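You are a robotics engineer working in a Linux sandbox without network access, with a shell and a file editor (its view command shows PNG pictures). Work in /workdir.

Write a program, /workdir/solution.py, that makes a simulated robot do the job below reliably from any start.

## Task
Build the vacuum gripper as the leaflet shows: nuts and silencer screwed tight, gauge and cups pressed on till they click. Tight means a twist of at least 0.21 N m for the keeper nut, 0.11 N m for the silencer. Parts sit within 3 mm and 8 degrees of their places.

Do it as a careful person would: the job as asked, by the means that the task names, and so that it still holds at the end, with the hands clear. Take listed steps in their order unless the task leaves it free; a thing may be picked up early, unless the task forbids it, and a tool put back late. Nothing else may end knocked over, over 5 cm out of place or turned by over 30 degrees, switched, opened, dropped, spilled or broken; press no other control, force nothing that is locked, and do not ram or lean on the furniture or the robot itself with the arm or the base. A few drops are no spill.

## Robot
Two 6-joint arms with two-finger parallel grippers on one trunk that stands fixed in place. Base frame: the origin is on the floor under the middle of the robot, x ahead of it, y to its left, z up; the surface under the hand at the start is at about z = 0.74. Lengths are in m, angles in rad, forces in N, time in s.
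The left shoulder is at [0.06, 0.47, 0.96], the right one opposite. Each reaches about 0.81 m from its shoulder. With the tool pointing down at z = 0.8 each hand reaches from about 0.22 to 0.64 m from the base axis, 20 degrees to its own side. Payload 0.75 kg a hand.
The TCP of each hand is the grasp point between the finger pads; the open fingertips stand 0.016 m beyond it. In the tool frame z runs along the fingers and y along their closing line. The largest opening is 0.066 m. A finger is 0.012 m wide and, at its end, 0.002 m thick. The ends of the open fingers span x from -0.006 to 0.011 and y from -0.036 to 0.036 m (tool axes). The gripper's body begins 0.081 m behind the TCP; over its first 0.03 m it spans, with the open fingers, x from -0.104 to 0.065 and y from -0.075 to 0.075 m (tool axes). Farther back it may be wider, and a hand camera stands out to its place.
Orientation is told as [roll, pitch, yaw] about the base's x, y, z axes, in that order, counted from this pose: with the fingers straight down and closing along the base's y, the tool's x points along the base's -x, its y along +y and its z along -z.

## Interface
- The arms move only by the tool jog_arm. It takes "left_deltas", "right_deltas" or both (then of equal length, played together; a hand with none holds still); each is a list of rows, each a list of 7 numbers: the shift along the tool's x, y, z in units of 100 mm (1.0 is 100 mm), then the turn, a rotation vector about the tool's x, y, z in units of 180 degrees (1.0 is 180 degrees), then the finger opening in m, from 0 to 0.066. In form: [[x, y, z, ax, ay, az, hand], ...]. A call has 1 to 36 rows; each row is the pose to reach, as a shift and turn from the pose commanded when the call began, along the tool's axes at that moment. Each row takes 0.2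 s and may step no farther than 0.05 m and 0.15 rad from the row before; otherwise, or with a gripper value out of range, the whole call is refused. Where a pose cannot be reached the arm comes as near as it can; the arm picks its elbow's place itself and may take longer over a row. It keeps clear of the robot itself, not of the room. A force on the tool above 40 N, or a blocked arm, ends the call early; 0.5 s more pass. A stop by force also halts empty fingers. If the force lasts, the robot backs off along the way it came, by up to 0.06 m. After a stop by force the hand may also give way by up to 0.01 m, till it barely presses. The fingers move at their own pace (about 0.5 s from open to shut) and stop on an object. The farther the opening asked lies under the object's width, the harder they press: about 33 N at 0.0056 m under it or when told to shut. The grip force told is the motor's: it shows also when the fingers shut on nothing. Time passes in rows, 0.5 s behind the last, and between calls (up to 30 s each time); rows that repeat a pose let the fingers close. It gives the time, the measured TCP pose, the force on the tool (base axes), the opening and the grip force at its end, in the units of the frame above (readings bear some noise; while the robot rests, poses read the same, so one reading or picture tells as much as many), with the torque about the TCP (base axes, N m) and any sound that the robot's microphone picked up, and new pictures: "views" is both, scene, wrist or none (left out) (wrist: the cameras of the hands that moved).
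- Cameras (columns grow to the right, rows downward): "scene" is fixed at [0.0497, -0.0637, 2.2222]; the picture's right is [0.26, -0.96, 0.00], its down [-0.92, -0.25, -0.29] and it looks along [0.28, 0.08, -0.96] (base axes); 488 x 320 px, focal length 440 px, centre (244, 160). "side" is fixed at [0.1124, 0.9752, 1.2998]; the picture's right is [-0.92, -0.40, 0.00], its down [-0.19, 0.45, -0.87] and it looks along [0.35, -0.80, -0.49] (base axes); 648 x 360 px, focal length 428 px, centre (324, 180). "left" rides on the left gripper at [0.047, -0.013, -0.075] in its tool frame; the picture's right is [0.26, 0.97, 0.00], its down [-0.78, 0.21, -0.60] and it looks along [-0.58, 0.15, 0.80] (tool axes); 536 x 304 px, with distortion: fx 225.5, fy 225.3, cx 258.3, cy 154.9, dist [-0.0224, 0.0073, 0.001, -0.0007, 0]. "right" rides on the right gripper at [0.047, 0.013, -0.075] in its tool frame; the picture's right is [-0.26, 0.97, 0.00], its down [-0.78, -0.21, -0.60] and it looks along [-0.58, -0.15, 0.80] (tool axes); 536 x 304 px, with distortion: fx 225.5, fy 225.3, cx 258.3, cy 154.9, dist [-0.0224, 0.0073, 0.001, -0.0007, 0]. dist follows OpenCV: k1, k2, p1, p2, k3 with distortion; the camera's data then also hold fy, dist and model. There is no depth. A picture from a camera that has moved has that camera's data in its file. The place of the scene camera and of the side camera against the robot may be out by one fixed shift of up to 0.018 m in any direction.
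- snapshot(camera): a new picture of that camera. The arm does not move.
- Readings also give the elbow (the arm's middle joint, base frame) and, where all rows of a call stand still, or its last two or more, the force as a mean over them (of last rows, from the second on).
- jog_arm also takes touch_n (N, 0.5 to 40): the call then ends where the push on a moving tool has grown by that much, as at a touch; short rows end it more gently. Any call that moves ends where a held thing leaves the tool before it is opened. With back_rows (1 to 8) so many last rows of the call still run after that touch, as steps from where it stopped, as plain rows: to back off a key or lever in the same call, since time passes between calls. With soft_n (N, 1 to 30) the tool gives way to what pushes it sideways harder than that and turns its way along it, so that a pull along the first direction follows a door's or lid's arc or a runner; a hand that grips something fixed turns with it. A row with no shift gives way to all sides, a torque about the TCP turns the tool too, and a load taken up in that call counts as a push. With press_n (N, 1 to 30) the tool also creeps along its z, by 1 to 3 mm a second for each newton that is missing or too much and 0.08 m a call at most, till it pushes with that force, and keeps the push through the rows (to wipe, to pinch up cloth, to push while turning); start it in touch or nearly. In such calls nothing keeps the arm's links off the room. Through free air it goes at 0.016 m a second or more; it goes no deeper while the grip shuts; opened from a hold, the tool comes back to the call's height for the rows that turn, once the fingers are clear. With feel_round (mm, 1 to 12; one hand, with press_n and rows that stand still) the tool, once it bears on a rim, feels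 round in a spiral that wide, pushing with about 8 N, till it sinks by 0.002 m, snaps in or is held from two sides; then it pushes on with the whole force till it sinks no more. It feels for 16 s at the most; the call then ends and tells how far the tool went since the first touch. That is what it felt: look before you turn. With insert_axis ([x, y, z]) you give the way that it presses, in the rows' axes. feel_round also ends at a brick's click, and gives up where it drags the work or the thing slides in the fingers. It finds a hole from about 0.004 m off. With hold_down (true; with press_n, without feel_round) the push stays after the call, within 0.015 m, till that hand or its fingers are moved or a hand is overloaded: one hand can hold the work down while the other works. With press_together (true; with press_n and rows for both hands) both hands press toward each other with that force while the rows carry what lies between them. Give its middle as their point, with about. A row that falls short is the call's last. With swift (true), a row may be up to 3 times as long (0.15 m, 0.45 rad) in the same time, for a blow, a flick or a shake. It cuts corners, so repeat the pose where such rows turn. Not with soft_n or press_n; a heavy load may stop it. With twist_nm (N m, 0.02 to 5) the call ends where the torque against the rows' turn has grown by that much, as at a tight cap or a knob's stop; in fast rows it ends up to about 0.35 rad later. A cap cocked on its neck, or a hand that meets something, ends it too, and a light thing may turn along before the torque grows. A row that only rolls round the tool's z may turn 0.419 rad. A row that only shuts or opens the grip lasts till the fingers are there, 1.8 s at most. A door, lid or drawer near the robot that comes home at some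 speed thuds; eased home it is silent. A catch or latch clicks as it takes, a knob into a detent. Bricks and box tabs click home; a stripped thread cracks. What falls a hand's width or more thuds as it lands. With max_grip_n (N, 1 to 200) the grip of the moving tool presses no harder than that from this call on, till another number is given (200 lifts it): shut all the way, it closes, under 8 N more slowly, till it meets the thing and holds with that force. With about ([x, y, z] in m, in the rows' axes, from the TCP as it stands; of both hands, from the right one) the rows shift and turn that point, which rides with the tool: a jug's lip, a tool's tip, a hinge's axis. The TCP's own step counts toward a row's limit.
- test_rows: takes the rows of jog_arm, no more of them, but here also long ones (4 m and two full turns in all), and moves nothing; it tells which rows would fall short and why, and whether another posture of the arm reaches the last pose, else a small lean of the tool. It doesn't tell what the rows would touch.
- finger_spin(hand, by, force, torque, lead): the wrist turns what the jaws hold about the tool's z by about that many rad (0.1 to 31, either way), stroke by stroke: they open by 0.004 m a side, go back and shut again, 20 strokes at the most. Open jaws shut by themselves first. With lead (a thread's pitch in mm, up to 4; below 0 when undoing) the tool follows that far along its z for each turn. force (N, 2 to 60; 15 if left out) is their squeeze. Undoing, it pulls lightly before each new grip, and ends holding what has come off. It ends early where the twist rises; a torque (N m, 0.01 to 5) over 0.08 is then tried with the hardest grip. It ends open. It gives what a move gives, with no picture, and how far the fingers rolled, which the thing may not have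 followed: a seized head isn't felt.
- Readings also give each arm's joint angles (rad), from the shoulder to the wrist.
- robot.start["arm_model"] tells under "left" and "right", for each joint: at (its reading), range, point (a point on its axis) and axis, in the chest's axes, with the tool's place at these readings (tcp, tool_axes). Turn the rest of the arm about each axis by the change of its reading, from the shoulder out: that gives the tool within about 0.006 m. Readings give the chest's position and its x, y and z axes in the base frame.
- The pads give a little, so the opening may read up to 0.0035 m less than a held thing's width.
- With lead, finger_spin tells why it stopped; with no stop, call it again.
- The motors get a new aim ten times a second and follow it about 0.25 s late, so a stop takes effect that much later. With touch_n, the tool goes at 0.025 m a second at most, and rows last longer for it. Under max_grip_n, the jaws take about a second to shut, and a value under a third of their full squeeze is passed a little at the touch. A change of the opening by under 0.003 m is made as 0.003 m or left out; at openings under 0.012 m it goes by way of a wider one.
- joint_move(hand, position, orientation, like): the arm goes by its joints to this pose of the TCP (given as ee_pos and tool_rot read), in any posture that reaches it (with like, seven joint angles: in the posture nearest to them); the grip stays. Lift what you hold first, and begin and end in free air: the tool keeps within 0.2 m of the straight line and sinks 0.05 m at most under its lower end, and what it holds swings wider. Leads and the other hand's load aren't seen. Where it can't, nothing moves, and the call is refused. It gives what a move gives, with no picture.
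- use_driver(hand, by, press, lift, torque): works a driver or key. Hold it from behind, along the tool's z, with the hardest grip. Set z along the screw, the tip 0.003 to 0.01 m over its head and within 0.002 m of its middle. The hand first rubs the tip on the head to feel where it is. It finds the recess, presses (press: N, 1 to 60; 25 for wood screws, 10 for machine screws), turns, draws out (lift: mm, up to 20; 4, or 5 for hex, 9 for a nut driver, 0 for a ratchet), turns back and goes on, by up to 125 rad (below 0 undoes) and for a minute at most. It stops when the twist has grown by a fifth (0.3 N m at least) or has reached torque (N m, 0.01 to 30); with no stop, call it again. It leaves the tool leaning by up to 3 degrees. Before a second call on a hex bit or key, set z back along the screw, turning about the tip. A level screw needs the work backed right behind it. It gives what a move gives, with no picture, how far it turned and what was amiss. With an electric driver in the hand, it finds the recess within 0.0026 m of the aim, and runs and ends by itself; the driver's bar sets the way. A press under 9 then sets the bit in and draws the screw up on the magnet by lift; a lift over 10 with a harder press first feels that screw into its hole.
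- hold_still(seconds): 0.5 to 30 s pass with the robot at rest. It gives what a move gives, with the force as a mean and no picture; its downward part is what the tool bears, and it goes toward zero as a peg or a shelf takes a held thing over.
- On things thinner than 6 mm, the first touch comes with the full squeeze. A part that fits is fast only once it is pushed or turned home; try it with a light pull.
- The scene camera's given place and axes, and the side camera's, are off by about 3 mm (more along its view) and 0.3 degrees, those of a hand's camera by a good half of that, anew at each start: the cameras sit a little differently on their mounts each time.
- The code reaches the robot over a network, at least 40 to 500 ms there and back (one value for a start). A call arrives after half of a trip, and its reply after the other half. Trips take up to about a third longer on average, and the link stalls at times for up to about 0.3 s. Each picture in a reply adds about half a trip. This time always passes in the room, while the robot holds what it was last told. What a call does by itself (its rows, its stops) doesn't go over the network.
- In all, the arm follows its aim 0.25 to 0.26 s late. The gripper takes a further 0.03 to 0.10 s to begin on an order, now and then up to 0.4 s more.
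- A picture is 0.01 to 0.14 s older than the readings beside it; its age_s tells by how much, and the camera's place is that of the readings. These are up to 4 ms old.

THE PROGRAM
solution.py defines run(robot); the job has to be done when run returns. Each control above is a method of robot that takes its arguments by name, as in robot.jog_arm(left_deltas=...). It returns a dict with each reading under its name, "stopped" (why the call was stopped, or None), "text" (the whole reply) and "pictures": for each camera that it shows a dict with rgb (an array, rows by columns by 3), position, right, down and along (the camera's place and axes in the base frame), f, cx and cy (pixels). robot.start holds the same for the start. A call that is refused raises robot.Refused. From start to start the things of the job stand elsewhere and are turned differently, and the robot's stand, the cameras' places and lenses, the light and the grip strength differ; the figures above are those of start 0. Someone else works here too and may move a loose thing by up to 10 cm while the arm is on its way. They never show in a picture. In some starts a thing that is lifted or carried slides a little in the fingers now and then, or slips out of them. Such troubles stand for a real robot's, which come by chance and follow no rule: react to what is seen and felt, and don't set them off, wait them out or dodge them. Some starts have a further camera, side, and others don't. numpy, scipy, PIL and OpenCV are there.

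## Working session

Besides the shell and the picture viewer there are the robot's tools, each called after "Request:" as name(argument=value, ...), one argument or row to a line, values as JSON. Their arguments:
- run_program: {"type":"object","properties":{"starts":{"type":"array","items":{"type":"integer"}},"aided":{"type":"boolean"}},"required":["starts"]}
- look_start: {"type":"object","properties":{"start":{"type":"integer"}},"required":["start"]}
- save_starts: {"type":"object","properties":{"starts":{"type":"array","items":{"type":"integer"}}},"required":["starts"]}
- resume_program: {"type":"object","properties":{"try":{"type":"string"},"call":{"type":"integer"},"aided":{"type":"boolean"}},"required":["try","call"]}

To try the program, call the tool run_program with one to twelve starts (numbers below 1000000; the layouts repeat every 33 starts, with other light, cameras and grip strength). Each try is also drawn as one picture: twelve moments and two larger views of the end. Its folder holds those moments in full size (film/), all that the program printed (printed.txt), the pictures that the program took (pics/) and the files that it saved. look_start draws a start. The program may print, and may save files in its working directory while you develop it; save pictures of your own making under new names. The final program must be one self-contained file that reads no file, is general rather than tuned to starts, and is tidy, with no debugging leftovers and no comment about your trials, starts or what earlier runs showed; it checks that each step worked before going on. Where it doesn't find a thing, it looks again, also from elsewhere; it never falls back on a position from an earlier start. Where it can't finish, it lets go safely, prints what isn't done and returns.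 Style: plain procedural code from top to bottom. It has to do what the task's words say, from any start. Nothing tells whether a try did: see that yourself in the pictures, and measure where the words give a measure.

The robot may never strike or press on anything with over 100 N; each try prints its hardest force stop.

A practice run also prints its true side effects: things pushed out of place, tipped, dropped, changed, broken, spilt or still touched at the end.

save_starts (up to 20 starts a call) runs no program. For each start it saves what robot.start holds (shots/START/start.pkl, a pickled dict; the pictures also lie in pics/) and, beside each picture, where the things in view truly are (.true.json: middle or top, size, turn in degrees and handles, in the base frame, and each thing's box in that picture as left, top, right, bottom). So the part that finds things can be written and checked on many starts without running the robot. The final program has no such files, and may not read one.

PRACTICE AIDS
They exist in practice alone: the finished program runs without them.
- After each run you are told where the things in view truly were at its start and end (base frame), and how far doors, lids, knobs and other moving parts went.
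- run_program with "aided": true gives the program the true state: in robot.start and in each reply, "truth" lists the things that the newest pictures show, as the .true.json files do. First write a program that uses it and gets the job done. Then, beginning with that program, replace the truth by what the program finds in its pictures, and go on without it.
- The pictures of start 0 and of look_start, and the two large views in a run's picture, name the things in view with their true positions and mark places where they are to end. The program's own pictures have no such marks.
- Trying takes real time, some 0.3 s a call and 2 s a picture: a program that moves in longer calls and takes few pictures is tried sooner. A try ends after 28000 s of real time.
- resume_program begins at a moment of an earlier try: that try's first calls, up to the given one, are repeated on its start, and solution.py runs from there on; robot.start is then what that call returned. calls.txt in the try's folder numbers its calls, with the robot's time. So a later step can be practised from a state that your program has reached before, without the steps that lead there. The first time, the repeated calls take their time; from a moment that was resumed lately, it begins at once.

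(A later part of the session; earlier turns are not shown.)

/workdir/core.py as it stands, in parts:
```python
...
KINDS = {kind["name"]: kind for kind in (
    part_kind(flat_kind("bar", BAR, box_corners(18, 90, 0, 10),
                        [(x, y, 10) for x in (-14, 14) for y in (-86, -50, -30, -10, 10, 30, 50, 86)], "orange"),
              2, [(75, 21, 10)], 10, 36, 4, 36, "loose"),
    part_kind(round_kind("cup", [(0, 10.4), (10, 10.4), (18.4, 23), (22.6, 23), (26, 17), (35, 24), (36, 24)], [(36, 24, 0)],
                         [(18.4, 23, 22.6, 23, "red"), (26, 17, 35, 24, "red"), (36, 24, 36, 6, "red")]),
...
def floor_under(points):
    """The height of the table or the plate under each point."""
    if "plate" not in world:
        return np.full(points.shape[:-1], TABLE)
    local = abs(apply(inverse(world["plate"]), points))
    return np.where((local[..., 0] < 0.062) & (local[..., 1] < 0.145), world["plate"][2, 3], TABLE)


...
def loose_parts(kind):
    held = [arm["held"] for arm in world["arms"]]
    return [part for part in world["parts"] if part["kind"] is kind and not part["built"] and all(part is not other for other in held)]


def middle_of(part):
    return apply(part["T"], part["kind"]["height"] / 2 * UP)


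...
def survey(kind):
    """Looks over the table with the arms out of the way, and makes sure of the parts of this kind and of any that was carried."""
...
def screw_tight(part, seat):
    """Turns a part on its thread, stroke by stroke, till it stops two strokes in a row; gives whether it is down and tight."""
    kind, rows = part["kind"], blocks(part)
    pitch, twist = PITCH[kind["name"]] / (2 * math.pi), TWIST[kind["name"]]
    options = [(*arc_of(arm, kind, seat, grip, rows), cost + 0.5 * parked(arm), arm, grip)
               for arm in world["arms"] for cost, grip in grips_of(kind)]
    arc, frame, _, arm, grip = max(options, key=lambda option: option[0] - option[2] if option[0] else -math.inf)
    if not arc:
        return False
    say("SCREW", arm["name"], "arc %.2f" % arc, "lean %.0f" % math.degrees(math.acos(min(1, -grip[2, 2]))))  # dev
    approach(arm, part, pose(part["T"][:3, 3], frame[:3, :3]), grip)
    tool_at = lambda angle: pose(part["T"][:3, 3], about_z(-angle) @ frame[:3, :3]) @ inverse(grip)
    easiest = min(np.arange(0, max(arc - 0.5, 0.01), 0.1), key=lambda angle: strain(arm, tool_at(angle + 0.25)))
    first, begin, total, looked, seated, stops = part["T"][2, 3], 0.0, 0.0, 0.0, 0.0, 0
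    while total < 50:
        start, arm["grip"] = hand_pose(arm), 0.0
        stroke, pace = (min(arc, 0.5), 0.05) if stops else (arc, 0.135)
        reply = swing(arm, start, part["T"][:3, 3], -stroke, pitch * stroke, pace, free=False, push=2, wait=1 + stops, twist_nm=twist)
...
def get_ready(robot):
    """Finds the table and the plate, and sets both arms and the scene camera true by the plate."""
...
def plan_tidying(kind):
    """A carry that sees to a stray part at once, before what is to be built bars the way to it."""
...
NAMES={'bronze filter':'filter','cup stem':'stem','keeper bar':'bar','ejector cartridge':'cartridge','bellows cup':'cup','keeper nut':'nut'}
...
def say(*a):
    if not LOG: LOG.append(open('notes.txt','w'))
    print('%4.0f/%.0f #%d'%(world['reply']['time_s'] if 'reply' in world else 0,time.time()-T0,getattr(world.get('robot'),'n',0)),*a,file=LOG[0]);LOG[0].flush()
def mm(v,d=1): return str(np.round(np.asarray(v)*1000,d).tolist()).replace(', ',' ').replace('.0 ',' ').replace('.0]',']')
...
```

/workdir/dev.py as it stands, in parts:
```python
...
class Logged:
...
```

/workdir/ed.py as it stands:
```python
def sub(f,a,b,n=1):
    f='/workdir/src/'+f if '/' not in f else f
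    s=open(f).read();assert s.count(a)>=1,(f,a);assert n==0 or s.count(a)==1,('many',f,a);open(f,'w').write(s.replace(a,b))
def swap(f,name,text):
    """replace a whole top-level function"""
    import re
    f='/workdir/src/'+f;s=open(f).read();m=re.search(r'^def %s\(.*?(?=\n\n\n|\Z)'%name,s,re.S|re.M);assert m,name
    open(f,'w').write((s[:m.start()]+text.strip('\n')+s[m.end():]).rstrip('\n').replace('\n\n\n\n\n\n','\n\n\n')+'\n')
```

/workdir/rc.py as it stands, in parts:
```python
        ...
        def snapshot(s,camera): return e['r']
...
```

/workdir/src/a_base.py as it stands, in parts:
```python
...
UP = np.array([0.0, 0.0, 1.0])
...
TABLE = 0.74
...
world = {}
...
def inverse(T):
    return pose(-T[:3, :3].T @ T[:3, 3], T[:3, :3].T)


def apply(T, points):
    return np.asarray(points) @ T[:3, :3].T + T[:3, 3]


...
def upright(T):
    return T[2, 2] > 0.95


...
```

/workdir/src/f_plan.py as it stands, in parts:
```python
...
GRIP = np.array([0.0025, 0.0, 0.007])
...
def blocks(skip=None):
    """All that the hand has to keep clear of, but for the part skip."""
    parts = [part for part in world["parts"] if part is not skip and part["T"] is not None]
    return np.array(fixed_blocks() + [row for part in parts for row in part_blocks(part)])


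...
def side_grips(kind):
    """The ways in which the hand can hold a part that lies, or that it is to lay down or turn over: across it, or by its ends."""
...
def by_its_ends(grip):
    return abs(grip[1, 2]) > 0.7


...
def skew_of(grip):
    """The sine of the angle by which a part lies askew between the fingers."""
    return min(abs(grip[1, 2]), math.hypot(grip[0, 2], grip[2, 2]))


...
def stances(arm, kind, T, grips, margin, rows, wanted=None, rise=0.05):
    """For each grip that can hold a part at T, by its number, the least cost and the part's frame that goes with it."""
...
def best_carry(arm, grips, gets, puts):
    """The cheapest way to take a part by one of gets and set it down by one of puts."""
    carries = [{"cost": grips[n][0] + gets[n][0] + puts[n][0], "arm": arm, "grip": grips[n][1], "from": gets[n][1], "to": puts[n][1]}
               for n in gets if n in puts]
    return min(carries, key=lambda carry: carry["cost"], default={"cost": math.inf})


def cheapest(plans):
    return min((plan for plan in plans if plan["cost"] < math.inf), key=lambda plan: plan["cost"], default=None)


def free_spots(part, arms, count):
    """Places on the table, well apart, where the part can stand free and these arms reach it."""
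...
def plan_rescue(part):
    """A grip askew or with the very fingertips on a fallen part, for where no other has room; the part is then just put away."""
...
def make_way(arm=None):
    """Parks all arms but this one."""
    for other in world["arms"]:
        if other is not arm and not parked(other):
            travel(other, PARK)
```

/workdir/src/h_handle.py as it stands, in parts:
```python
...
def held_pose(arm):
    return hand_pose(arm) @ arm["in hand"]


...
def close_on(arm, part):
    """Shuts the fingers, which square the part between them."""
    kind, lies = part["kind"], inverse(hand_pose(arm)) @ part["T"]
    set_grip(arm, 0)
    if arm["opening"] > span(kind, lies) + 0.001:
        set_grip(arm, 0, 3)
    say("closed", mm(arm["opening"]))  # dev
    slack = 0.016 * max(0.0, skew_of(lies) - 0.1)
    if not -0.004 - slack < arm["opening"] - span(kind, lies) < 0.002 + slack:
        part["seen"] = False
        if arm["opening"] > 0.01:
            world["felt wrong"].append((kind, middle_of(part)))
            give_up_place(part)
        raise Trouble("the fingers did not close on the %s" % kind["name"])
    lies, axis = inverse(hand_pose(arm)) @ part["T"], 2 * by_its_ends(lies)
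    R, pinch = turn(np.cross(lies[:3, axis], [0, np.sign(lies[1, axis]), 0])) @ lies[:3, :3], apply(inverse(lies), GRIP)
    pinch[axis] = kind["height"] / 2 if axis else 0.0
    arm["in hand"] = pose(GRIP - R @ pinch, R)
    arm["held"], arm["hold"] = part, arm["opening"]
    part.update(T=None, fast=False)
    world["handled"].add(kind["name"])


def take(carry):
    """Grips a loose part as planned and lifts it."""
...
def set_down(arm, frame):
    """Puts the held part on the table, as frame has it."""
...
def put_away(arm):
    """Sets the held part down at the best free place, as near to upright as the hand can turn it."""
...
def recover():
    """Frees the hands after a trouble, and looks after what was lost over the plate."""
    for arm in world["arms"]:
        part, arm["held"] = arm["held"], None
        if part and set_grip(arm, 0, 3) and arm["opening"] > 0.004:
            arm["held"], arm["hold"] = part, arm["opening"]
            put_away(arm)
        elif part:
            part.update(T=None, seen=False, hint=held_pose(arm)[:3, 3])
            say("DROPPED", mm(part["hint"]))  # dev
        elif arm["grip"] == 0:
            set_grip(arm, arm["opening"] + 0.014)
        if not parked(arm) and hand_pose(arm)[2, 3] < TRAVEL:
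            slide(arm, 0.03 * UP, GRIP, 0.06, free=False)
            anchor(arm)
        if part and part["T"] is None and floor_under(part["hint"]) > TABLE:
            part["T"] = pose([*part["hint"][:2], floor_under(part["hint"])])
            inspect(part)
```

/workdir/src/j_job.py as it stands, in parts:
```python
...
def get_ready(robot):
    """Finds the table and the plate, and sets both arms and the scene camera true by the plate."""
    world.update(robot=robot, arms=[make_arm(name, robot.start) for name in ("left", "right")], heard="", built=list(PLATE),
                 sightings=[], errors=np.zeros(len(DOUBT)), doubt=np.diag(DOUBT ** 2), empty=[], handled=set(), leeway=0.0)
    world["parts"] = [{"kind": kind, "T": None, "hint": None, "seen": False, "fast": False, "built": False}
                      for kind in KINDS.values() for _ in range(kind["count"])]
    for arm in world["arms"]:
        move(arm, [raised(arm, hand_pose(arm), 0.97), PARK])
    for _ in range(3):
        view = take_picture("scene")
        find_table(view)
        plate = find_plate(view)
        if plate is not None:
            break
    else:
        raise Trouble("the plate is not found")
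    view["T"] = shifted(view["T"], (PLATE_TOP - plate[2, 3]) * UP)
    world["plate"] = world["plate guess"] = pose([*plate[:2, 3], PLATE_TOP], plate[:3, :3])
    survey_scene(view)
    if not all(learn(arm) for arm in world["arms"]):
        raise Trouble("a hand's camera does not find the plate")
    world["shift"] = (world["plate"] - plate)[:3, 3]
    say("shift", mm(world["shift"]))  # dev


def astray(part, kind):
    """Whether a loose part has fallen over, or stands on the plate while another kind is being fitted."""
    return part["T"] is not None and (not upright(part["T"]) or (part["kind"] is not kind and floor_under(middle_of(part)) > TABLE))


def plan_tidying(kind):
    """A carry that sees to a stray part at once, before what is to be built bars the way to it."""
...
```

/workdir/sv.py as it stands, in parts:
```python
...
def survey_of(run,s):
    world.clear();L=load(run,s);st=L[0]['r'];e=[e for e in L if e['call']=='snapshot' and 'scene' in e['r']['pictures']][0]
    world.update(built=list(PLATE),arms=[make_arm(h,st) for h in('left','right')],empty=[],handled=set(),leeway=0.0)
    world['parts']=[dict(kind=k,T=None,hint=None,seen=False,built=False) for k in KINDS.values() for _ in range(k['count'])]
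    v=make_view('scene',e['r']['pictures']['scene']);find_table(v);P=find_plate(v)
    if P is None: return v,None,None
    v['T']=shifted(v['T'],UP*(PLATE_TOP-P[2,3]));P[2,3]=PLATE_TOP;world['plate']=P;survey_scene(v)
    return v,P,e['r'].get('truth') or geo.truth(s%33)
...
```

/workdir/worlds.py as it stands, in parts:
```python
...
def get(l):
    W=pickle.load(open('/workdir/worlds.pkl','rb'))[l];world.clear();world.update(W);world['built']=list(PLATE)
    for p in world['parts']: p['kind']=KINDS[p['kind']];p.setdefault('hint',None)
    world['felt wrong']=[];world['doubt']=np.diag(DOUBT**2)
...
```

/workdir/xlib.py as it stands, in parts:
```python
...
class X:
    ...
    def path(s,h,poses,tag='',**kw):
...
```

```bash
cd /workdir && cat sol_dev.py; echo ----; head -c 2500 exp.py; echo ----; cat rep.py; ls runs | cut -d_ -f1 | uniq -c | tail -15
```

```text
import sys
sys.path.insert(0,'/workdir')
from dev import dev_run
def run(robot): dev_run(robot,real=11000)
----
"""experiments with aided coarse positions"""
from dev import *
EXTRA={0:[('gauge',0.607,0.19),('silencer',0.357,0.175),('nut',0.444,-0.29)],4:[('gauge',0.375,0.425),('silencer',0.625,0.362)],12:[('gauge',0.35,0.305),('silencer',0.35,0.222),('nut',0.53,-0.172)]}
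def which(robot): return {330:0,351:4,282:12}[min(GUESS,key=lambda k:abs(k-1000*robot.start['left_ee_pos'][0]))]
def begin(robot,s=None):
    import geo
    s=which(robot) if s is None else s
    R,L,Rt=setup(robot,{0:(0.486,0.1),4:(0.48,0.0),12:(0.387,0.0)}[s]);world['parts']=[];world['furniture']=[];world['s']=s
    for t in geo.truth(s): world['parts'].append(dict(kind=KINDS[NAMES[t['name']]],T=pose([*t['centre'][:2],t['foot_top_z'][0]],about_z(math.radians(t['yaw']-90))),doubt=0.003,built=False))
    for k,x,y in EXTRA[s]: world['parts'].append(dict(kind=KINDS[k],T=pose([x,y,TABLE]),doubt=0.006,built=False))
    p=world['plate'][:3,3];world['table edge']=max(0.2,p[0]-0.24)
    world['furniture']=[block(pose(p+[0.08,0.305,0]),0.025,0.10,0,TABLE+0.025),block(pose([0.0,0,0]),0.17,0.6,0,0.83)]+[block(pose(p+[0.2+0.2+0.025*k,0.04,0]),0.2,0.25,0,TABLE+0.045*(k+1)) for k in range(7)]
    return R,L,Rt
def placed(arm,part):
    v=look(arm);f=sight_plate(v,bodies(v)[1:]);S=spread_in(v['T'][:3,:3].T,[0.001,0.001,0.005],[0.02,0.02,0.01*(part['kind']['name']=='bar')])
    g=fit(v,part['kind']['model'],inverse(v['T'])@part['T'],S,bodies(v,part),4)
    if g:
        show(v,[(part['kind']['model'],g['T'])],'placed');W=inverse(world['plate'])@v['T']@g['T'];say('PLACED',part['kind']['name'],fs(f),fs(g),mm(W[:3,3]),mm(W[:2,2],0),truth_of(part['kind']['name'],part['T'][:3,3]))
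def fetch(name,xy):
    kind=KINDS[name]
    for _ in range(3):
        part,carry=plan_part(kind,world['plate']@at_mm(*xy,kind['seat']))
        if not part: say('NO PLAN',name,xy);return None,None
        arm=carry['arm'];G=carry['grip'];say('PLAN',name,xy,arm['name'],carry['final'],round(carry['cost'],2),'lean',round(math.degrees(math.acos(-G[2,2]))),'from',mm(carry['from'][:2,3],0),'to',mm(carry['to'][:2,3],0))
        take(part,carry);assert arm['opening']>kind['width']-0.005 or 'fake' in __import__('sys').modules
        if carry['final']: return part,carry
        set_down(carry)
    return None,None
def enter(arm,home,to=None):
    kind=arm['held']['kind'];to=kind['entry']-0.003 if to is None else to
    slide(arm,(to-height_over(arm,home))*UP,arm['in hand'][:3,3],0.02,rest=1,free=False);say('entered',mm(height_over(arm,home)),*forc----
"""summary of a run's notes"""
import sys,glob,re
for f in sorted(glob.glob('/workdir/runs/%s_start*/notes.txt'%sys.argv[1])):
    L=open(f).read().split('\n');out=[];last=[];cur=''
    for i,l in enumerate(L):
        n=re.search(r'#(\d+)',l);n=n[1] if n else ''
        if ' PLAN ' in l: cur=l.split('PLAN ')[1].split()[0][:3]
        for w in('NOT IN','TROUBLE','PLATE MOVED','DROPPED','GONE'):
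            if w in l: out.append('%s#%s:%s'%(cur,n,l[l.index(w):][:44]))
        if ' STOP ' in l and 'torque' not in l: out.append('%s#%s:STOP%s'%(cur,n,l[l.index('):')+2:][:50] if '):' in l else l[-60:]))
        if 'SLID' in l:
            m=re.search(r'SLID \[(.*?)\]\[(.*?)\]',l)
            if m and (max(abs(float(x)) for x in m[1].split())>3 or max(abs(float(x)) for x in m[2].split())>80): out.append('%s#%s:%s'%(cur,n,m[0]))
        if 'turned' in l: last.append(l)
        if 'BUILT nut' in l or 'BUILT silencer' in l:
            at=[x for x in L[:i] if '   at [' in x][-1]
            out.append('%s:t%s,Mz%s,z%s'%(l.split('BUILT ')[1][:3],re.search(r'total ([\d.]+)',last[-1])[1],'/'.join(re.search(r'M \[.*?, .*?, (.*?)\]',x)[1] for x in last[-2:]),re.search(r'at \[\S+ \S+ (\S+)\]',at)[1]));last=[]
        if ' TOP ' in l and cur in('gau','cup'): out.append('%s:%s'%(cur,l[l.index('TOP'):]))
    print(re.search(r'start(\d+)',f)[1],'snaps',sum('snap' in l or 'click' in l for l in L),' | '.join(out))
      1 016
      1 017
      1 018
      3 019
     11 020
     12 021
      3 022
      6 023
      1 024
     12 025
     12 026
     12 027
     12 028
     12 029
     12 030
```

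```bash
cd /workdir && cat > topple.py <<'EOF'
"""lays parts down, then has them rescued with awkward grips and stood up"""
from dev import *
import traceback
def true_state(R,name):
    make_way();r=R.snapshot(camera='scene');return [(mm(t['centre'][:2],0),t['tilt']) for t in r.get('truth') or [] if NAMES.get(t['name'],t['name'].split()[-1])==name]
def topple(kind,rng):
    grips=side_grips(kind);plans=[];rests=[r for r in kind['rests'][1:] if r[2,2]>-0.9]
    for part in loose_parts(kind):
        if part['T'] is None: continue
        rows=blocks(part)
        for arm in world['arms']:
            gets=stances(arm,kind,part['T'],grips,0.02,rows)
            for spot in free_spots(part,[arm],2) if gets else ():
                for k in rng.permutation(len(rests))[:8]: plans.append(dict(best_carry(arm,grips,gets,stances(arm,kind,spot@rests[k],grips,0.016,rows,gets)),part=part))
    c=cheapest(plans)
    if not c: return None
    take(c);set_down(c['arm'],c['to']);return c['part']
def run(robot,names=('nut','cup','stem','filter','silencer','gauge','nut','cup')):
    R=Logged(robot);rng=np.random.default_rng(int(1e4*robot.start['left_ee_pos'][0]));real=core.stance_cost;righting=core.plan_righting
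    try:
        get_ready(R)
        for name in names:
            kind=KINDS[name];world['empty'],world['felt wrong']=[],[]
            try:
                recover();survey(kind);part=topple(kind,rng)
            except Trouble as t: say('TROUBLE in topple',t);part=None
            if not part: print(name,'not toppled');continue
            say('TOPPLED',name,true_state(R,name));part.update(T=None,seen=False);mode=rng.choice(['skew','tip']);log=[]
            for k in range(6):
                try:
                    recover();survey(kind)
                    def forced(p):
                        def cost(arm,T,*a):
                            g=inverse(T)@p['T'];pt=middle_of(p) if by_its_ends(g) or p['kind']['even'] else apply(p['T'],p['kind']['hold']*UP);depth=apply(inverse(T),pt)[2]-GRIP[2]
                            ok=T[2,2]>-0.85 and (skew_of(g)>0.35 if mode=='skew' else depth>0.006)
                            return real(arm,T,*a) if ok else math.inf
                        core.stance_cost=cost
                        try: return plan_rescue(p) or righting(p)
                        finally: core.stance_cost=real
                    core.plan_righting=forced if not log else righting
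                    c=plan_tidying(kind)
                    if not c: break
                    log.append('rescue' if c['to'] is None else 'right');say('PLAN',c['part']['kind']['name'],log[-1],mode,'skew %.2f'%skew_of(c['grip']),'ends',by_its_ends(c['grip']),'lean %.0f'%math.degrees(math.acos(-(c['from']@inverse(c['grip']))[2,2])),mm(c['from'][:3,3],0),mm(c['from'][:3,2],0))
                    take(c);put_away(c['arm']) if c['to'] is None else set_down(c['arm'],c['to'])
                except Trouble as t: say('TROUBLE',t);log.append(str(t)[:24])
            s=true_state(R,name);say('END',name,s);print(name,mode,log,[t for _,t in s])
    except Exception: say(traceback.format_exc());print('CRASH')
EOF
cat > solution.py <<'EOF'
import sys
sys.path.insert(0,'/workdir')
from topple import run
EOF
```

```text
(no output)
```

Request:
run_program(
  starts=[429,435,441,452],
  aided=true,
)

```text
start 429: the program ran to its end; ended at 567 s after 320 calls; force stops 0; side effects: none; picture: runs/031_start429/film.png
truly, at the start (base frame, m): bronze filter middle [0.628, 0.325, 0.755], turned 137.0 degrees; cup stem middle [0.276, 0.515, 0.765], turned -95.0 degrees; cup stem middle [0.57, 0.592, 0.765], turned 141.0 degrees; bronze filter middle [0.332, 0.14, 0.755], turned -10.0 degrees; cup stem middle [0.392, 0.415, 0.765], turned -36.0 degrees; bronze filter middle [0.456, 0.509, 0.755], turned -3.0 degrees; cup stem middle [0.319, 0.08, 0.765], turned 104.0 degrees; keeper bar middle [0.418, -0.158, 0.745], turned 83.0 degrees; keeper bar middle [0.315, -0.249, 0.745], turned 85.0 degrees; ejector cartridge middle [0.498, 0.405, 0.756], turned 8.0 degrees; bellows cup middle [0.6, 0.092, 0.758], turned -62.0 degrees; bellows cup middle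 [0.667, -0.318, 0.758], turned 82.0 degrees; bellows cup middle [0.379, -0.397, 0.758], turned 1.0 degrees; bellows cup middle [0.527, -0.261, 0.758], turned -42.0 degrees; keeper nut middle [0.508, -0.102, 0.75], turned 4.0 degrees; keeper nut middle [0.444, -0.29, 0.75], turned 174.0 degrees
truly, at the end (base frame, m): bronze filter middle [0.628, 0.325, 0.755], turned 137.0 degrees; cup stem middle [0.276, 0.515, 0.765], turned -95.0 degrees; bronze filter middle [0.464, 0.302, 0.755], turned -126.0 degrees; cup stem middle [0.57, 0.592, 0.765], turned 141.0 degrees; bronze filter middle [0.332, 0.14, 0.755], turned -10.0 degrees; cup stem middle [0.398, 0.425, 0.765], turned -122.0 degrees; bronze filter middle [0.46, 0.508, 0.747], turned 150.0 degrees; cup stem middle [0.319, 0.08, 0.765], turned 104.0 degrees; keeper bar middle [0.418, -0.158, 0.745], turned 83.0 degrees; keeper bar middle [0.315, -0.249, 0.745], turned 85.0 degrees; ejector cartridge middle [0.498, 0.405, 0.756], turned 8.0 degrees; bellows cup middle [0.6, 0.092, 0.758], turned -62.0 degrees; bellows cup middle [0.667, -0.318, 0.758], turned 82.0 degrees; bellows cup middle [0.5, -0.436, 0.759], turned -74.0 degrees; bellows cup middle [0.544, -0.254, 0.759], turned 43.0 degrees; keeper nut middle [0.508, -0.102, 0.75], turned 4.0 degrees
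nut skew ['rescue', 'right'] [0, 0]
cup skew [] [0, 0, 0, 56]
stem skew ['rescue', 'right', 'right'] [0, 0, 0, 0]
filter skew [] [0, 90]
silencer skew [] [92]
gauge skew [] []
nut tip [] [0]
cup tip [] [0, 0, 56, 56]

start 435: the program ran to its end; ended at 574 s after 258 calls; force stops 0; side effects: none; picture: runs/031_start435/film.png
truly, at the start (base frame, m): bronze filter middle [0.68, 0.358, 0.755], turned -83.0 degrees; cup stem middle [0.504, 0.265, 0.765], turned -76.0 degrees; bronze filter middle [0.321, 0.297, 0.755], turned 30.0 degrees; cup stem middle [0.347, 0.382, 0.765], turned -67.0 degrees; bronze filter middle [0.342, 0.249, 0.755], turned 58.0 degrees; cup stem middle [0.311, 0.053, 0.765], turned 49.0 degrees; bronze filter middle [0.441, 0.234, 0.755], turned 40.0 degrees; cup stem middle [0.69, 0.265, 0.765], turned -74.0 degrees; keeper bar middle [0.329, -0.382, 0.745], turned -90.0 degrees; keeper bar middle [0.359, -0.13, 0.745], turned 94.0 degrees; ejector cartridge middle [0.376, 0.054, 0.756], turned -66.0 degrees; bellows cup middle [0.398, -0.346, 0.758], turned -109.0 degrees; bellows cup middle [0.437, -0.484, 0.758], turned 25.0 degrees; bellows cup middle [0.545, -0.213, 0.758], turned 166.0 degrees; bellows cup middle [0.623, -0.304, 0.758], turned -51.0 degrees; keeper nut middle [0.445, -0.23, 0.75], turned 140.0 degrees
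truly, at the end (base frame, m): bronze filter middle [0.68, 0.358, 0.755], turned -83.0 degrees; cup stem middle [0.504, 0.265, 0.765], turned -76.0 degrees; bronze filter middle [0.546, 0.496, 0.747], turned -11.0 degrees; cup stem middle [0.443, 0.496, 0.753], turned 28.0 degrees; bronze filter middle [0.342, 0.249, 0.755], turned 58.0 degrees; cup stem middle [0.311, 0.053, 0.765], turned 49.0 degrees; bronze filter middle [0.441, 0.234, 0.755], turned 40.0 degrees; cup stem middle [0.69, 0.265, 0.765], turned -74.0 degrees; keeper bar middle [0.329, -0.382, 0.745], turned -90.0 degrees; keeper bar middle [0.359, -0.13, 0.745], turned 94.0 degrees; ejector cartridge middle [0.376, 0.054, 0.756], turned -66.0 degrees; bellows cup middle [0.555, -0.458, 0.759], turned -113.0 degrees; bellows cup middle [0.517, -0.319, 0.759], turned 45.0 degrees; bellows cup middle [0.545, -0.213, 0.758], turned 166.0 degrees; bellows cup middle [0.623, -0.304, 0.758], turned -51.0 degrees; keeper nut middle [0.445, -0.23, 0.75], turned 140.0 degrees
nut tip ['rescue', 'right'] [0]
cup tip [] [53, 0, 0, 0]
stem skew [] [0, 97, 0, 0]
filter tip [] [0, 90, 0, 0]
silencer tip [] []
gauge skew [] []
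nut skew [] [0]
cup skew [] [53, 56, 0, 0]

start 441: the program ran to its end; ended at 573 s after 287 calls; force stops 0; side effects: none; picture: runs/031_start441/film.png
truly, at the start (base frame, m): bronze filter middle [0.506, 0.286, 0.755], turned -66.0 degrees; cup stem middle [0.285, 0.245, 0.765], turned -120.0 degrees; bronze filter middle [0.461, 0.39, 0.759], turned 18.0 degrees; cup stem middle [0.495, 0.019, 0.765], turned -77.0 degrees; bronze filter middle [0.524, 0.106, 0.755], turned -83.0 degrees; cup stem middle [0.197, 0.121, 0.765], turned 62.0 degrees; bronze filter middle [0.546, 0.498, 0.755], turned -67.0 degrees; cup stem middle [0.599, 0.266, 0.765], turned 73.0 degrees; keeper bar middle [0.367, -0.308, 0.745], turned 75.0 degrees; keeper bar middle [0.218, -0.239, 0.745], turned -99.0 degrees; ejector cartridge middle [0.194, 0.184, 0.756], turned -25.0 degrees; bellows cup middle [0.534, -0.395, 0.758], turned 112.0 degrees; bellows cup middle [0.451, -0.275, 0.758], turned -175.0 degrees; bellows cup middle [0.22, -0.032, 0.758], turned 87.0 degrees; bellows cup middle [0.446, -0.524, 0.758], turned -9.0 degrees; keeper nut middle [0.512, -0.098, 0.75], turned 174.0 degrees
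truly, at the end (base frame, m): bronze filter middle [0.506, 0.286, 0.755], turned -66.0 degrees; cup stem middle [0.285, 0.245, 0.765], turned -120.0 degrees; bronze filter middle [0.461, 0.39, 0.759], turned 18.0 degrees; cup stem middle [0.495, 0.019, 0.765], turned -77.0 degrees; bronze filter middle [0.524, 0.106, 0.755], turned -83.0 degrees; cup stem middle [0.197, 0.121, 0.765], turned 62.0 degrees; bronze filter middle [0.526, 0.499, 0.747], turned 150.0 degrees; cup stem middle [0.403, 0.501, 0.765], turned 42.0 degrees; keeper bar middle [0.367, -0.308, 0.745], turned 74.0 degrees; keeper bar middle [0.218, -0.239, 0.745], turned -99.0 degrees; ejector cartridge middle [0.194, 0.184, 0.756], turned -25.0 degrees; bellows cup middle [0.621, -0.365, 0.759], turned 74.0 degrees; bellows cup middle [0.496, -0.263, 0.758], turned -12.0 degrees; bellows cup middle [0.22, -0.032, 0.758], turned 87.0 degrees; bellows cup middle [0.446, -0.524, 0.758], turned -9.0 degrees; keeper nut middle [0.58, -0.505, 0.754], turned -30.0 degrees
nut skew [] [0]
cup not toppled
stem skew ['rescue', 'the cup is not as it was', 'right'] [0, 0, 0, 97]
filter skew ['rescue', 'right', 'right'] [0, 0, 0, 90]
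silencer not toppled
gauge not toppled
nut tip [] [90]
cup skew [] [56, 0, 0, 0]

start 452: the program ran to its end; ended at 667 s after 308 calls; force stops 0; side effects: none; picture: runs/031_start452/film.png
truly, at the start (base frame, m): bronze filter middle [0.51, 0.368, 0.755], turned 94.0 degrees; cup stem middle [0.37, 0.169, 0.765], turned 53.0 degrees; bronze filter middle [0.442, 0.209, 0.755], turned -27.0 degrees; cup stem middle [0.33, 0.086, 0.765], turned -102.0 degrees; bronze filter middle [0.316, 0.161, 0.755], turned -144.0 degrees; cup stem middle [0.511, 0.117, 0.765], turned -75.0 degrees; bronze filter middle [0.305, 0.016, 0.755], turned 164.0 degrees; cup stem middle [0.37, 0.299, 0.765], turned -35.0 degrees; keeper bar middle [0.406, -0.414, 0.745], turned 96.0 degrees; keeper bar middle [0.305, -0.192, 0.745], turned 99.0 degrees; ejector cartridge middle [0.613, -0.157, 0.756], turned -166.0 degrees; bellows cup middle [0.603, -0.494, 0.758], turned 114.0 degrees; bellows cup middle [0.549, -0.376, 0.758], turned -178.0 degrees; bellows cup middle [0.33, -0.554, 0.758], turned -125.0 degrees; bellows cup middle [0.684, -0.379, 0.758], turned 32.0 degrees; keeper nut middle [0.411, -0.286, 0.75], turned 80.0 degrees
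truly, at the end (base frame, m): bronze filter middle [0.379, 0.322, 0.747], turned -129.0 degrees; cup stem middle [0.37, 0.169, 0.765], turned 53.0 degrees; bronze filter middle [0.442, 0.209, 0.755], turned -27.0 degrees; cup stem middle [0.33, 0.086, 0.765], turned -102.0 degrees; bronze filter middle [0.316, 0.161, 0.755], turned -144.0 degrees; cup stem middle [0.511, 0.117, 0.765], turned -75.0 degrees; bronze filter middle [0.305, 0.016, 0.755], turned 164.0 degrees; cup stem middle [0.441, 0.445, 0.765], turned 12.0 degrees; keeper bar middle [0.406, -0.414, 0.745], turned 96.0 degrees; keeper bar middle [0.305, -0.192, 0.745], turned 99.0 degrees; ejector cartridge middle [0.613, -0.157, 0.756], turned -166.0 degrees; bellows cup middle [0.603, -0.494, 0.758], turned 114.0 degrees; bellows cup middle [0.549, -0.376, 0.758], turned -178.0 degrees; bellows cup middle [0.486, -0.332, 0.759], turned -179.0 degrees; bellows cup middle [0.305, -0.362, 0.759], turned 91.0 degrees; keeper nut middle [0.411, -0.286, 0.75], turned 80.0 degrees
nut tip [] [0]
cup tip [] [0, 0, 56, 0]
stem skew ['rescue', 'right', 'right'] [0, 0, 0, 0]
filter skew [] [90, 0, 0, 0]
silencer skew [] []
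gauge skew ['rescue'] []
nut not toppled
cup tip ['rescue', 'right'] [0, 0, 56, 53]
```

```bash
cd /workdir && for s in 429 435; do echo == $s; grep -A9 "TOPPLED" runs/031_start$s/notes.txt | grep -v "held\|approach" | cut -c1-170 | head -90; done
```

```text
== 429
  94/131 #44 TOPPLED nut [('[508 -102]', 0), ('[526 -433]', 90)]
  94/133 #45 scene bar 0.96 [418 -165 740] 1.0
  94/133 #45 scene bar 0.84 [315 -257 740] 1.0
  94/133 #45 scene cup 0.97 [667 -328 740] 1.0
  94/133 #45 scene cup 0.97 [528 -270 740] 1.0
  94/133 #45 scene cup 0.97 [379 -405 740] 1.0
  94/133 #45 scene cup 0.97 [600 84 740] 1.0
  94/133 #45 scene cartridge 0.93 [497 401 740] 1.0
  94/133 #45 scene nut 0.87 [510 -111 740] 1.0
  94/133 #45 scene nut 0.72 [520 -430 754] 0.0
--
 219/339 #115 TOPPLED cup [('[600 92]', 0), ('[667 -318]', 0), ('[379 -397]', 0), ('[544 -254]', 56)]
 219/340 #116 scene bar 0.96 [418 -165 740] 1.0
 219/340 #116 scene bar 0.85 [315 -257 740] 1.0
 219/340 #116 scene cup 0.97 [668 -328 740] 1.0
 219/340 #116 scene cup 0.97 [600 84 740] 1.0
 219/340 #116 scene cup 0.97 [378 -404 740] 1.0
 219/340 #116 scene cup 0.83 [540 -262 740] 1.0
 219/340 #116 scene cartridge 0.95 [497 401 740] 1.0
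 219/341 #116 scene nut 0.88 [511 -109 740] 1.0
 219/341 #116 scene gauge 0.96 [621 186 740] 1.0
--
 252/391 #136 TOPPLED stem [('[276 515]', 0), ('[570 592]', 0), ('[403 424]', 97), ('[319 80]', 0)]
 252/393 #137 scene bar 0.96 [418 -165 740] 1.0
 252/393 #137 scene bar 0.84 [315 -257 740] 1.0
 252/394 #137 scene cup 0.97 [667 -328 740] 1.0
 252/394 #137 scene cup 0.97 [600 84 740] 1.0
 252/394 #137 scene cup 0.97 [379 -405 740] 1.0
 252/394 #137 scene cup 0.80 [535 -265 740] 1.0
 252/394 #137 scene cartridge 0.94 [500 400 740] 1.0
 252/394 #137 scene nut 0.86 [511 -109 740] 1.0
 252/394 #137 scene gauge 0.96 [621 186 740] 1.0
--
 395/612 #220 TOPPLED filter [('[628 325]', 0), ('[460 508]', 90)]
 395/613 #221 scene bar 0.94 [418 -165 740] 1.0
 395/613 #221 scene bar 0.84 [315 -257 740] 1.0
 395/614 #221 scene cup 0.97 [668 -326 740] 1.0
 395/614 #221 scene cup 0.97 [378 -404 740] 1.0
 395/614 #221 scene cup 0.97 [600 84 740] 1.0
 395/614 #221 scene cup 0.82 [540 -262 740] 1.0
 395/614 #221 scene cartridge 0.93 [498 400 740] 1.0
 395/614 #221 scene nut 0.89 [511 -109 740] 1.0
 395/614 #221 scene gauge 0.96 [621 186 740] 1.0
--
 434/678 #241 TOPPLED silencer [('[336 325]', 92)]
 434/679 #242 scene bar 0.94 [418 -165 740] 1.0
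 434/679 #242 scene bar 0.84 [315 -257 740] 1.0
 434/679 #242 scene cup 0.97 [668 -328 740] 1.0
 434/679 #242 scene cup 0.97 [600 84 740] 1.0
 434/679 #242 scene cup 0.97 [378 -404 740] 1.0
 434/679 #242 scene cup 0.82 [540 -262 740] 1.0
 434/679 #242 scene cartridge 0.94 [498 400 740] 1.0
 434/680 #242 scene nut 0.88 [511 -108 740] 1.0
 434/680 #242 scene gauge 0.96 [621 186 740] 1.0
--
 471/737 #264 TOPPLED gauge []
 471/739 #265 scene bar 0.95 [418 -165 740] 1.0
 471/739 #265 scene bar 0.83 [315 -257 740] 1.0
 471/739 #265 scene cup 0.98 [600 84 740] 1.0
 471/739 #265 scene cup 0.97 [667 -328 740] 1.0
 471/739 #265 scene cup 0.97 [378 -404 740] 1.0
 471/739 #265 scene cup 0.82 [540 -262 740] 1.0
 471/739 #265 scene cartridge 0.94 [499 400 740] 1.0
 471/739 #265 scene nut 0.88 [509 -110 740] 1.0
 471/740 #265 scene gauge 0.83 [338 319 740] 1.0
--
 509/792 #285 TOPPLED nut [('[508 -102]', 0)]
 509/794 #286 scene bar 0.96 [418 -165 740] 1.0
 509/794 #286 scene bar 0.84 [315 -257 740] 1.0
 509/794 #286 scene cup 0.97 [668 -328 740] 1.0
 509/794 #286 scene cup 0.97 [600 84 740] 1.0
 509/794 #286 scene cup 0.97 [378 -404 740] 1.0
 509/794 #286 scene cup 0.81 [536 -265 740] 1.0
 509/794 #286 scene cartridge 0.95 [497 401 740] 1.0
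 509/794 #286 scene nut 0.88 [511 -109 740] 1.0
 509/794 #286 scene nut 0.71 [544 -407 754] 0.0
--
 565/854 #319 TOPPLED cup [('[600 92]', 0), ('[667 -318]', 0), ('[500 -436]', 56), ('[544 -254]', 56)]
 565/855 #320 scene bar 0.94 [418 -165 740] 1.0
 565/856 #320 scene bar 0.85 [315 -257 740] 1.0
 565/856 #320 scene cup 0.97 [668 -326 740] 1.0
 565/856 #320 scene cup 0.97 [600 84 740] 1.0
 565/856 #320 scene cup 0.95 [495 -436 740] 1.0
 565/856 #320 scene cup 0.84 [540 -262 740] 1.0
 565/856 #320 scene cartridge 0.94 [498 400 740] 1.0
 565/856 #320 scene nut 0.86 [511 -106 740] 1.0
 565/856 #320 scene nut 0.56 [528 -323 740] 1.0
== 435
 104/137 #42 TOPPLED nut [('[445 -230]', 0)]
 104/138 #43 scene bar 0.90 [331 -378 740] 1.0
 104/139 #43 scene bar 0.88 [360 -127 740] 1.0
 104/139 #43 scene cup 0.98 [400 -341 740] 1.0
 104/139 #43 scene cup 0.98 [546 -209 740] 1.0
 104/139 #43 scene cup 0.98 [439 -480 740] 1.0
 104/139 #43 scene cup 0.97 [624 -300 740] 1.0
 104/139 #43 scene cartridge 0.87 [378 59 740] 1.0
 104/139 #43 scene nut 0.83 [448 -225 740] 1.0
 104/139 #43 scene nut 0.75 [516 -374 754] 0.0
--
 230/332 #106 TOPPLED cup [('[555 -458]', 53), ('[437 -484]', 0), ('[545 -213]', 0), ('[623 -304]', 0)]
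 230/334 #107 scene bar 0.89 [331 -378 740] 1.0
 230/334 #107 scene bar 0.88 [360 -127 740] 1.0
 230/334 #107 scene cup 0.98 [439 -480 740] 1.0
 230/334 #107 scene cup 0.98 [625 -301 740] 1.0
 230/334 #107 scene cup 0.98 [546 -209 740] 1.0
 230/334 #107 scene cup 0.94 [549 -449 740] 1.0
 230/334 #107 scene cartridge 0.88 [378 59 740] 1.0
 230/334 #107 scene nut 0.80 [450 -225 740] 1.0
 230/334 #107 scene gauge 0.84 [356 133 740] 1.0
--
 270/391 #127 TOPPLED stem [('[504 265]', 0), ('[443 496]', 97), ('[311 53]', 0), ('[690 265]', 0)]
 270/392 #128 scene bar 0.89 [331 -378 740] 1.0
 270/393 #128 scene bar 0.88 [360 -127 740] 1.0
 270/393 #128 scene cup 0.98 [625 -301 740] 1.0
 270/393 #128 scene cup 0.98 [546 -209 740] 1.0
 270/393 #128 scene cup 0.97 [438 -480 740] 1.0
 270/393 #128 scene cup 0.94 [549 -450 740] 1.0
 270/393 #128 scene cartridge 0.88 [376 58 740] 1.0
 270/393 #128 scene nut 0.84 [448 -226 740] 1.0
 270/394 #128 scene gauge 0.84 [356 133 740] 1.0
--
 312/449 #148 TOPPLED filter [('[680 358]', 0), ('[546 496]', 90), ('[342 249]', 0), ('[441 234]', 0)]
 312/451 #149 scene bar 0.89 [331 -378 740] 1.0
 312/451 #149 scene bar 0.88 [360 -127 740] 1.0
 312/451 #149 scene cup 0.98 [625 -301 740] 1.0
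 312/451 #149 scene cup 0.98 [546 -209 740] 1.0
 312/451 #149 scene cup 0.97 [438 -480 740] 1.0
 312/451 #149 scene cup 0.93 [549 -450 740] 1.0
 312/451 #149 scene cartridge 0.88 [378 59 740] 1.0
 312/451 #149 scene nut 0.84 [448 -227 740] 1.0
 312/451 #149 scene gauge 0.84 [356 133 740] 1.0
--
 360/524 #171 TOPPLED silencer []
 360/525 #172 scene bar 0.89 [331 -378 740] 1.0
 360/525 #172 scene bar 0.88 [360 -127 740] 1.0
 360/526 #172 scene cup 0.98 [625 -301 740] 1.0
 360/526 #172 scene cup 0.98 [546 -209 740] 1.0
 360/526 #172 scene cup 0.97 [438 -480 740] 1.0
 360/526 #172 scene cup 0.94 [549 -450 740] 1.0
 360/526 #172 scene cartridge 0.88 [378 59 740] 1.0
 360/526 #172 scene nut 0.78 [450 -224 740] 1.0
 360/526 #172 scene gauge 0.84 [356 133 740] 1.0
--
 405/588 #192 TOPPLED gauge []
 405/590 #193 scene bar 0.89 [331 -378 740] 1.0
 405/590 #193 scene bar 0.88 [360 -127 740] 1.0
 405/590 #193 scene cup 0.98 [439 -480 740] 1.0
 405/590 #193 scene cup 0.98 [546 -209 740] 1.0
 405/590 #193 scene cup 0.97 [624 -300 740] 1.0
 405/590 #193 scene cup 0.94 [549 -450 740] 1.0
 405/590 #193 scene cartridge 0.88 [378 59 740] 1.0
 405/591 #193 scene nut 0.84 [449 -226 740] 1.0
 405/591 #193 scene gauge 0.77 [421 357 740] 1.0
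--
 476/691 #222 TOPPLED nut [('[445 -230]', 0)]
 476/692 #223 scene bar 0.89 [331 -378 740] 1.0
 476/692 #223 scene bar 0.88 [360 -127 740] 1.0
 476/693 #223 scene cup 0.98 [439 -480 740] 1.0
 476/693 #223 scene cup 0.98 [624 -300 740] 1.0
 476/693 #223 scene cup 0.97 [546 -209 740] 1.0
 476/693 #223 scene cup 0.94 [549 -450 740] 1.0
 476/693 #223 scene cartridge 0.88 [378 59 740] 1.0
 476/693 #223 scene nut 0.84 [449 -226 740] 1.0
 476/693 #223 scene nut 0.53 [440 -380 740] 1.0
--
 543/780 #250 TOPPLED cup [('[555 -458]', 53), ('[517 -319]', 56), ('[545 -213]', 0), ('[623 -304]', 0)]
 543/782 #251 scene bar 0.89 [331 -378 740] 1.0
 543/782 #251 scene bar 0.88 [360 -127 740] 1.0
 543/782 #251 scene cup 0.98 [625 -301 740] 1.0
 543/782 #251 scene cup 0.97 [546 -209 740] 1.0
 543/782 #251 scene cup 0.94 [549 -450 740] 1.0
 543/782 #251 scene cup 0.92 [512 -311 740] 1.0
 543/782 #251 scene cartridge 0.88 [378 59 740] 1.0
 543/782 #251 scene nut 0.84 [449 -226 740] 1.0
 543/782 #251 scene nut 0.50 [438 -378 740] 1.0
```

```bash
cd /workdir && cat > /tmp/e5.py <<'EOF'
import sys;sys.path.insert(0,'/workdir')
from ed import *
swap('j_job.py','astray','''
def astray(part, kind):
    """Whether a loose part lies, or was dropped and may lie, or stands on the plate while another kind is being fitted."""
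    return part["T"] is not None and (not upright(part["T"]) or (part["dropped"] and not part["seen"])
                                      or (part["kind"] is not kind and floor_under(middle_of(part)) > TABLE))
''')
sub('j_job.py','"seen": False, "fast": False, "built": False}','"seen": False, "dropped": False, "fast": False, "built": False}')
sub('h_handle.py','part.update(T=None, seen=False, hint=held_pose(arm)[:3, 3])','part.update(T=None, seen=False, dropped=True, hint=held_pose(arm)[:3, 3])')
sub('h_handle.py','part.update(T=None, fast=False)','part.update(T=None, dropped=False, fast=False)')
sub('/workdir/topple.py','part.update(T=None,seen=False);mode','part.update(T=None,seen=False,dropped=True);mode')
sub('/workdir/topple.py',"print(name,mode,log,[t for _,t in s])","print(name,mode,log,[t for _,t in s],'own',part['T'] is not None and round(part['T'][2,2],2),part['seen'])")
sub('/workdir/sv.py','hint=None,','hint=None,dropped=False,')
sub('/workdir/worlds.py',"p.setdefault('hint',None)","p.setdefault('hint',None);p.setdefault('dropped',False)")
EOF
python /tmp/e5.py; python build.py
```

```text
(no output)
```

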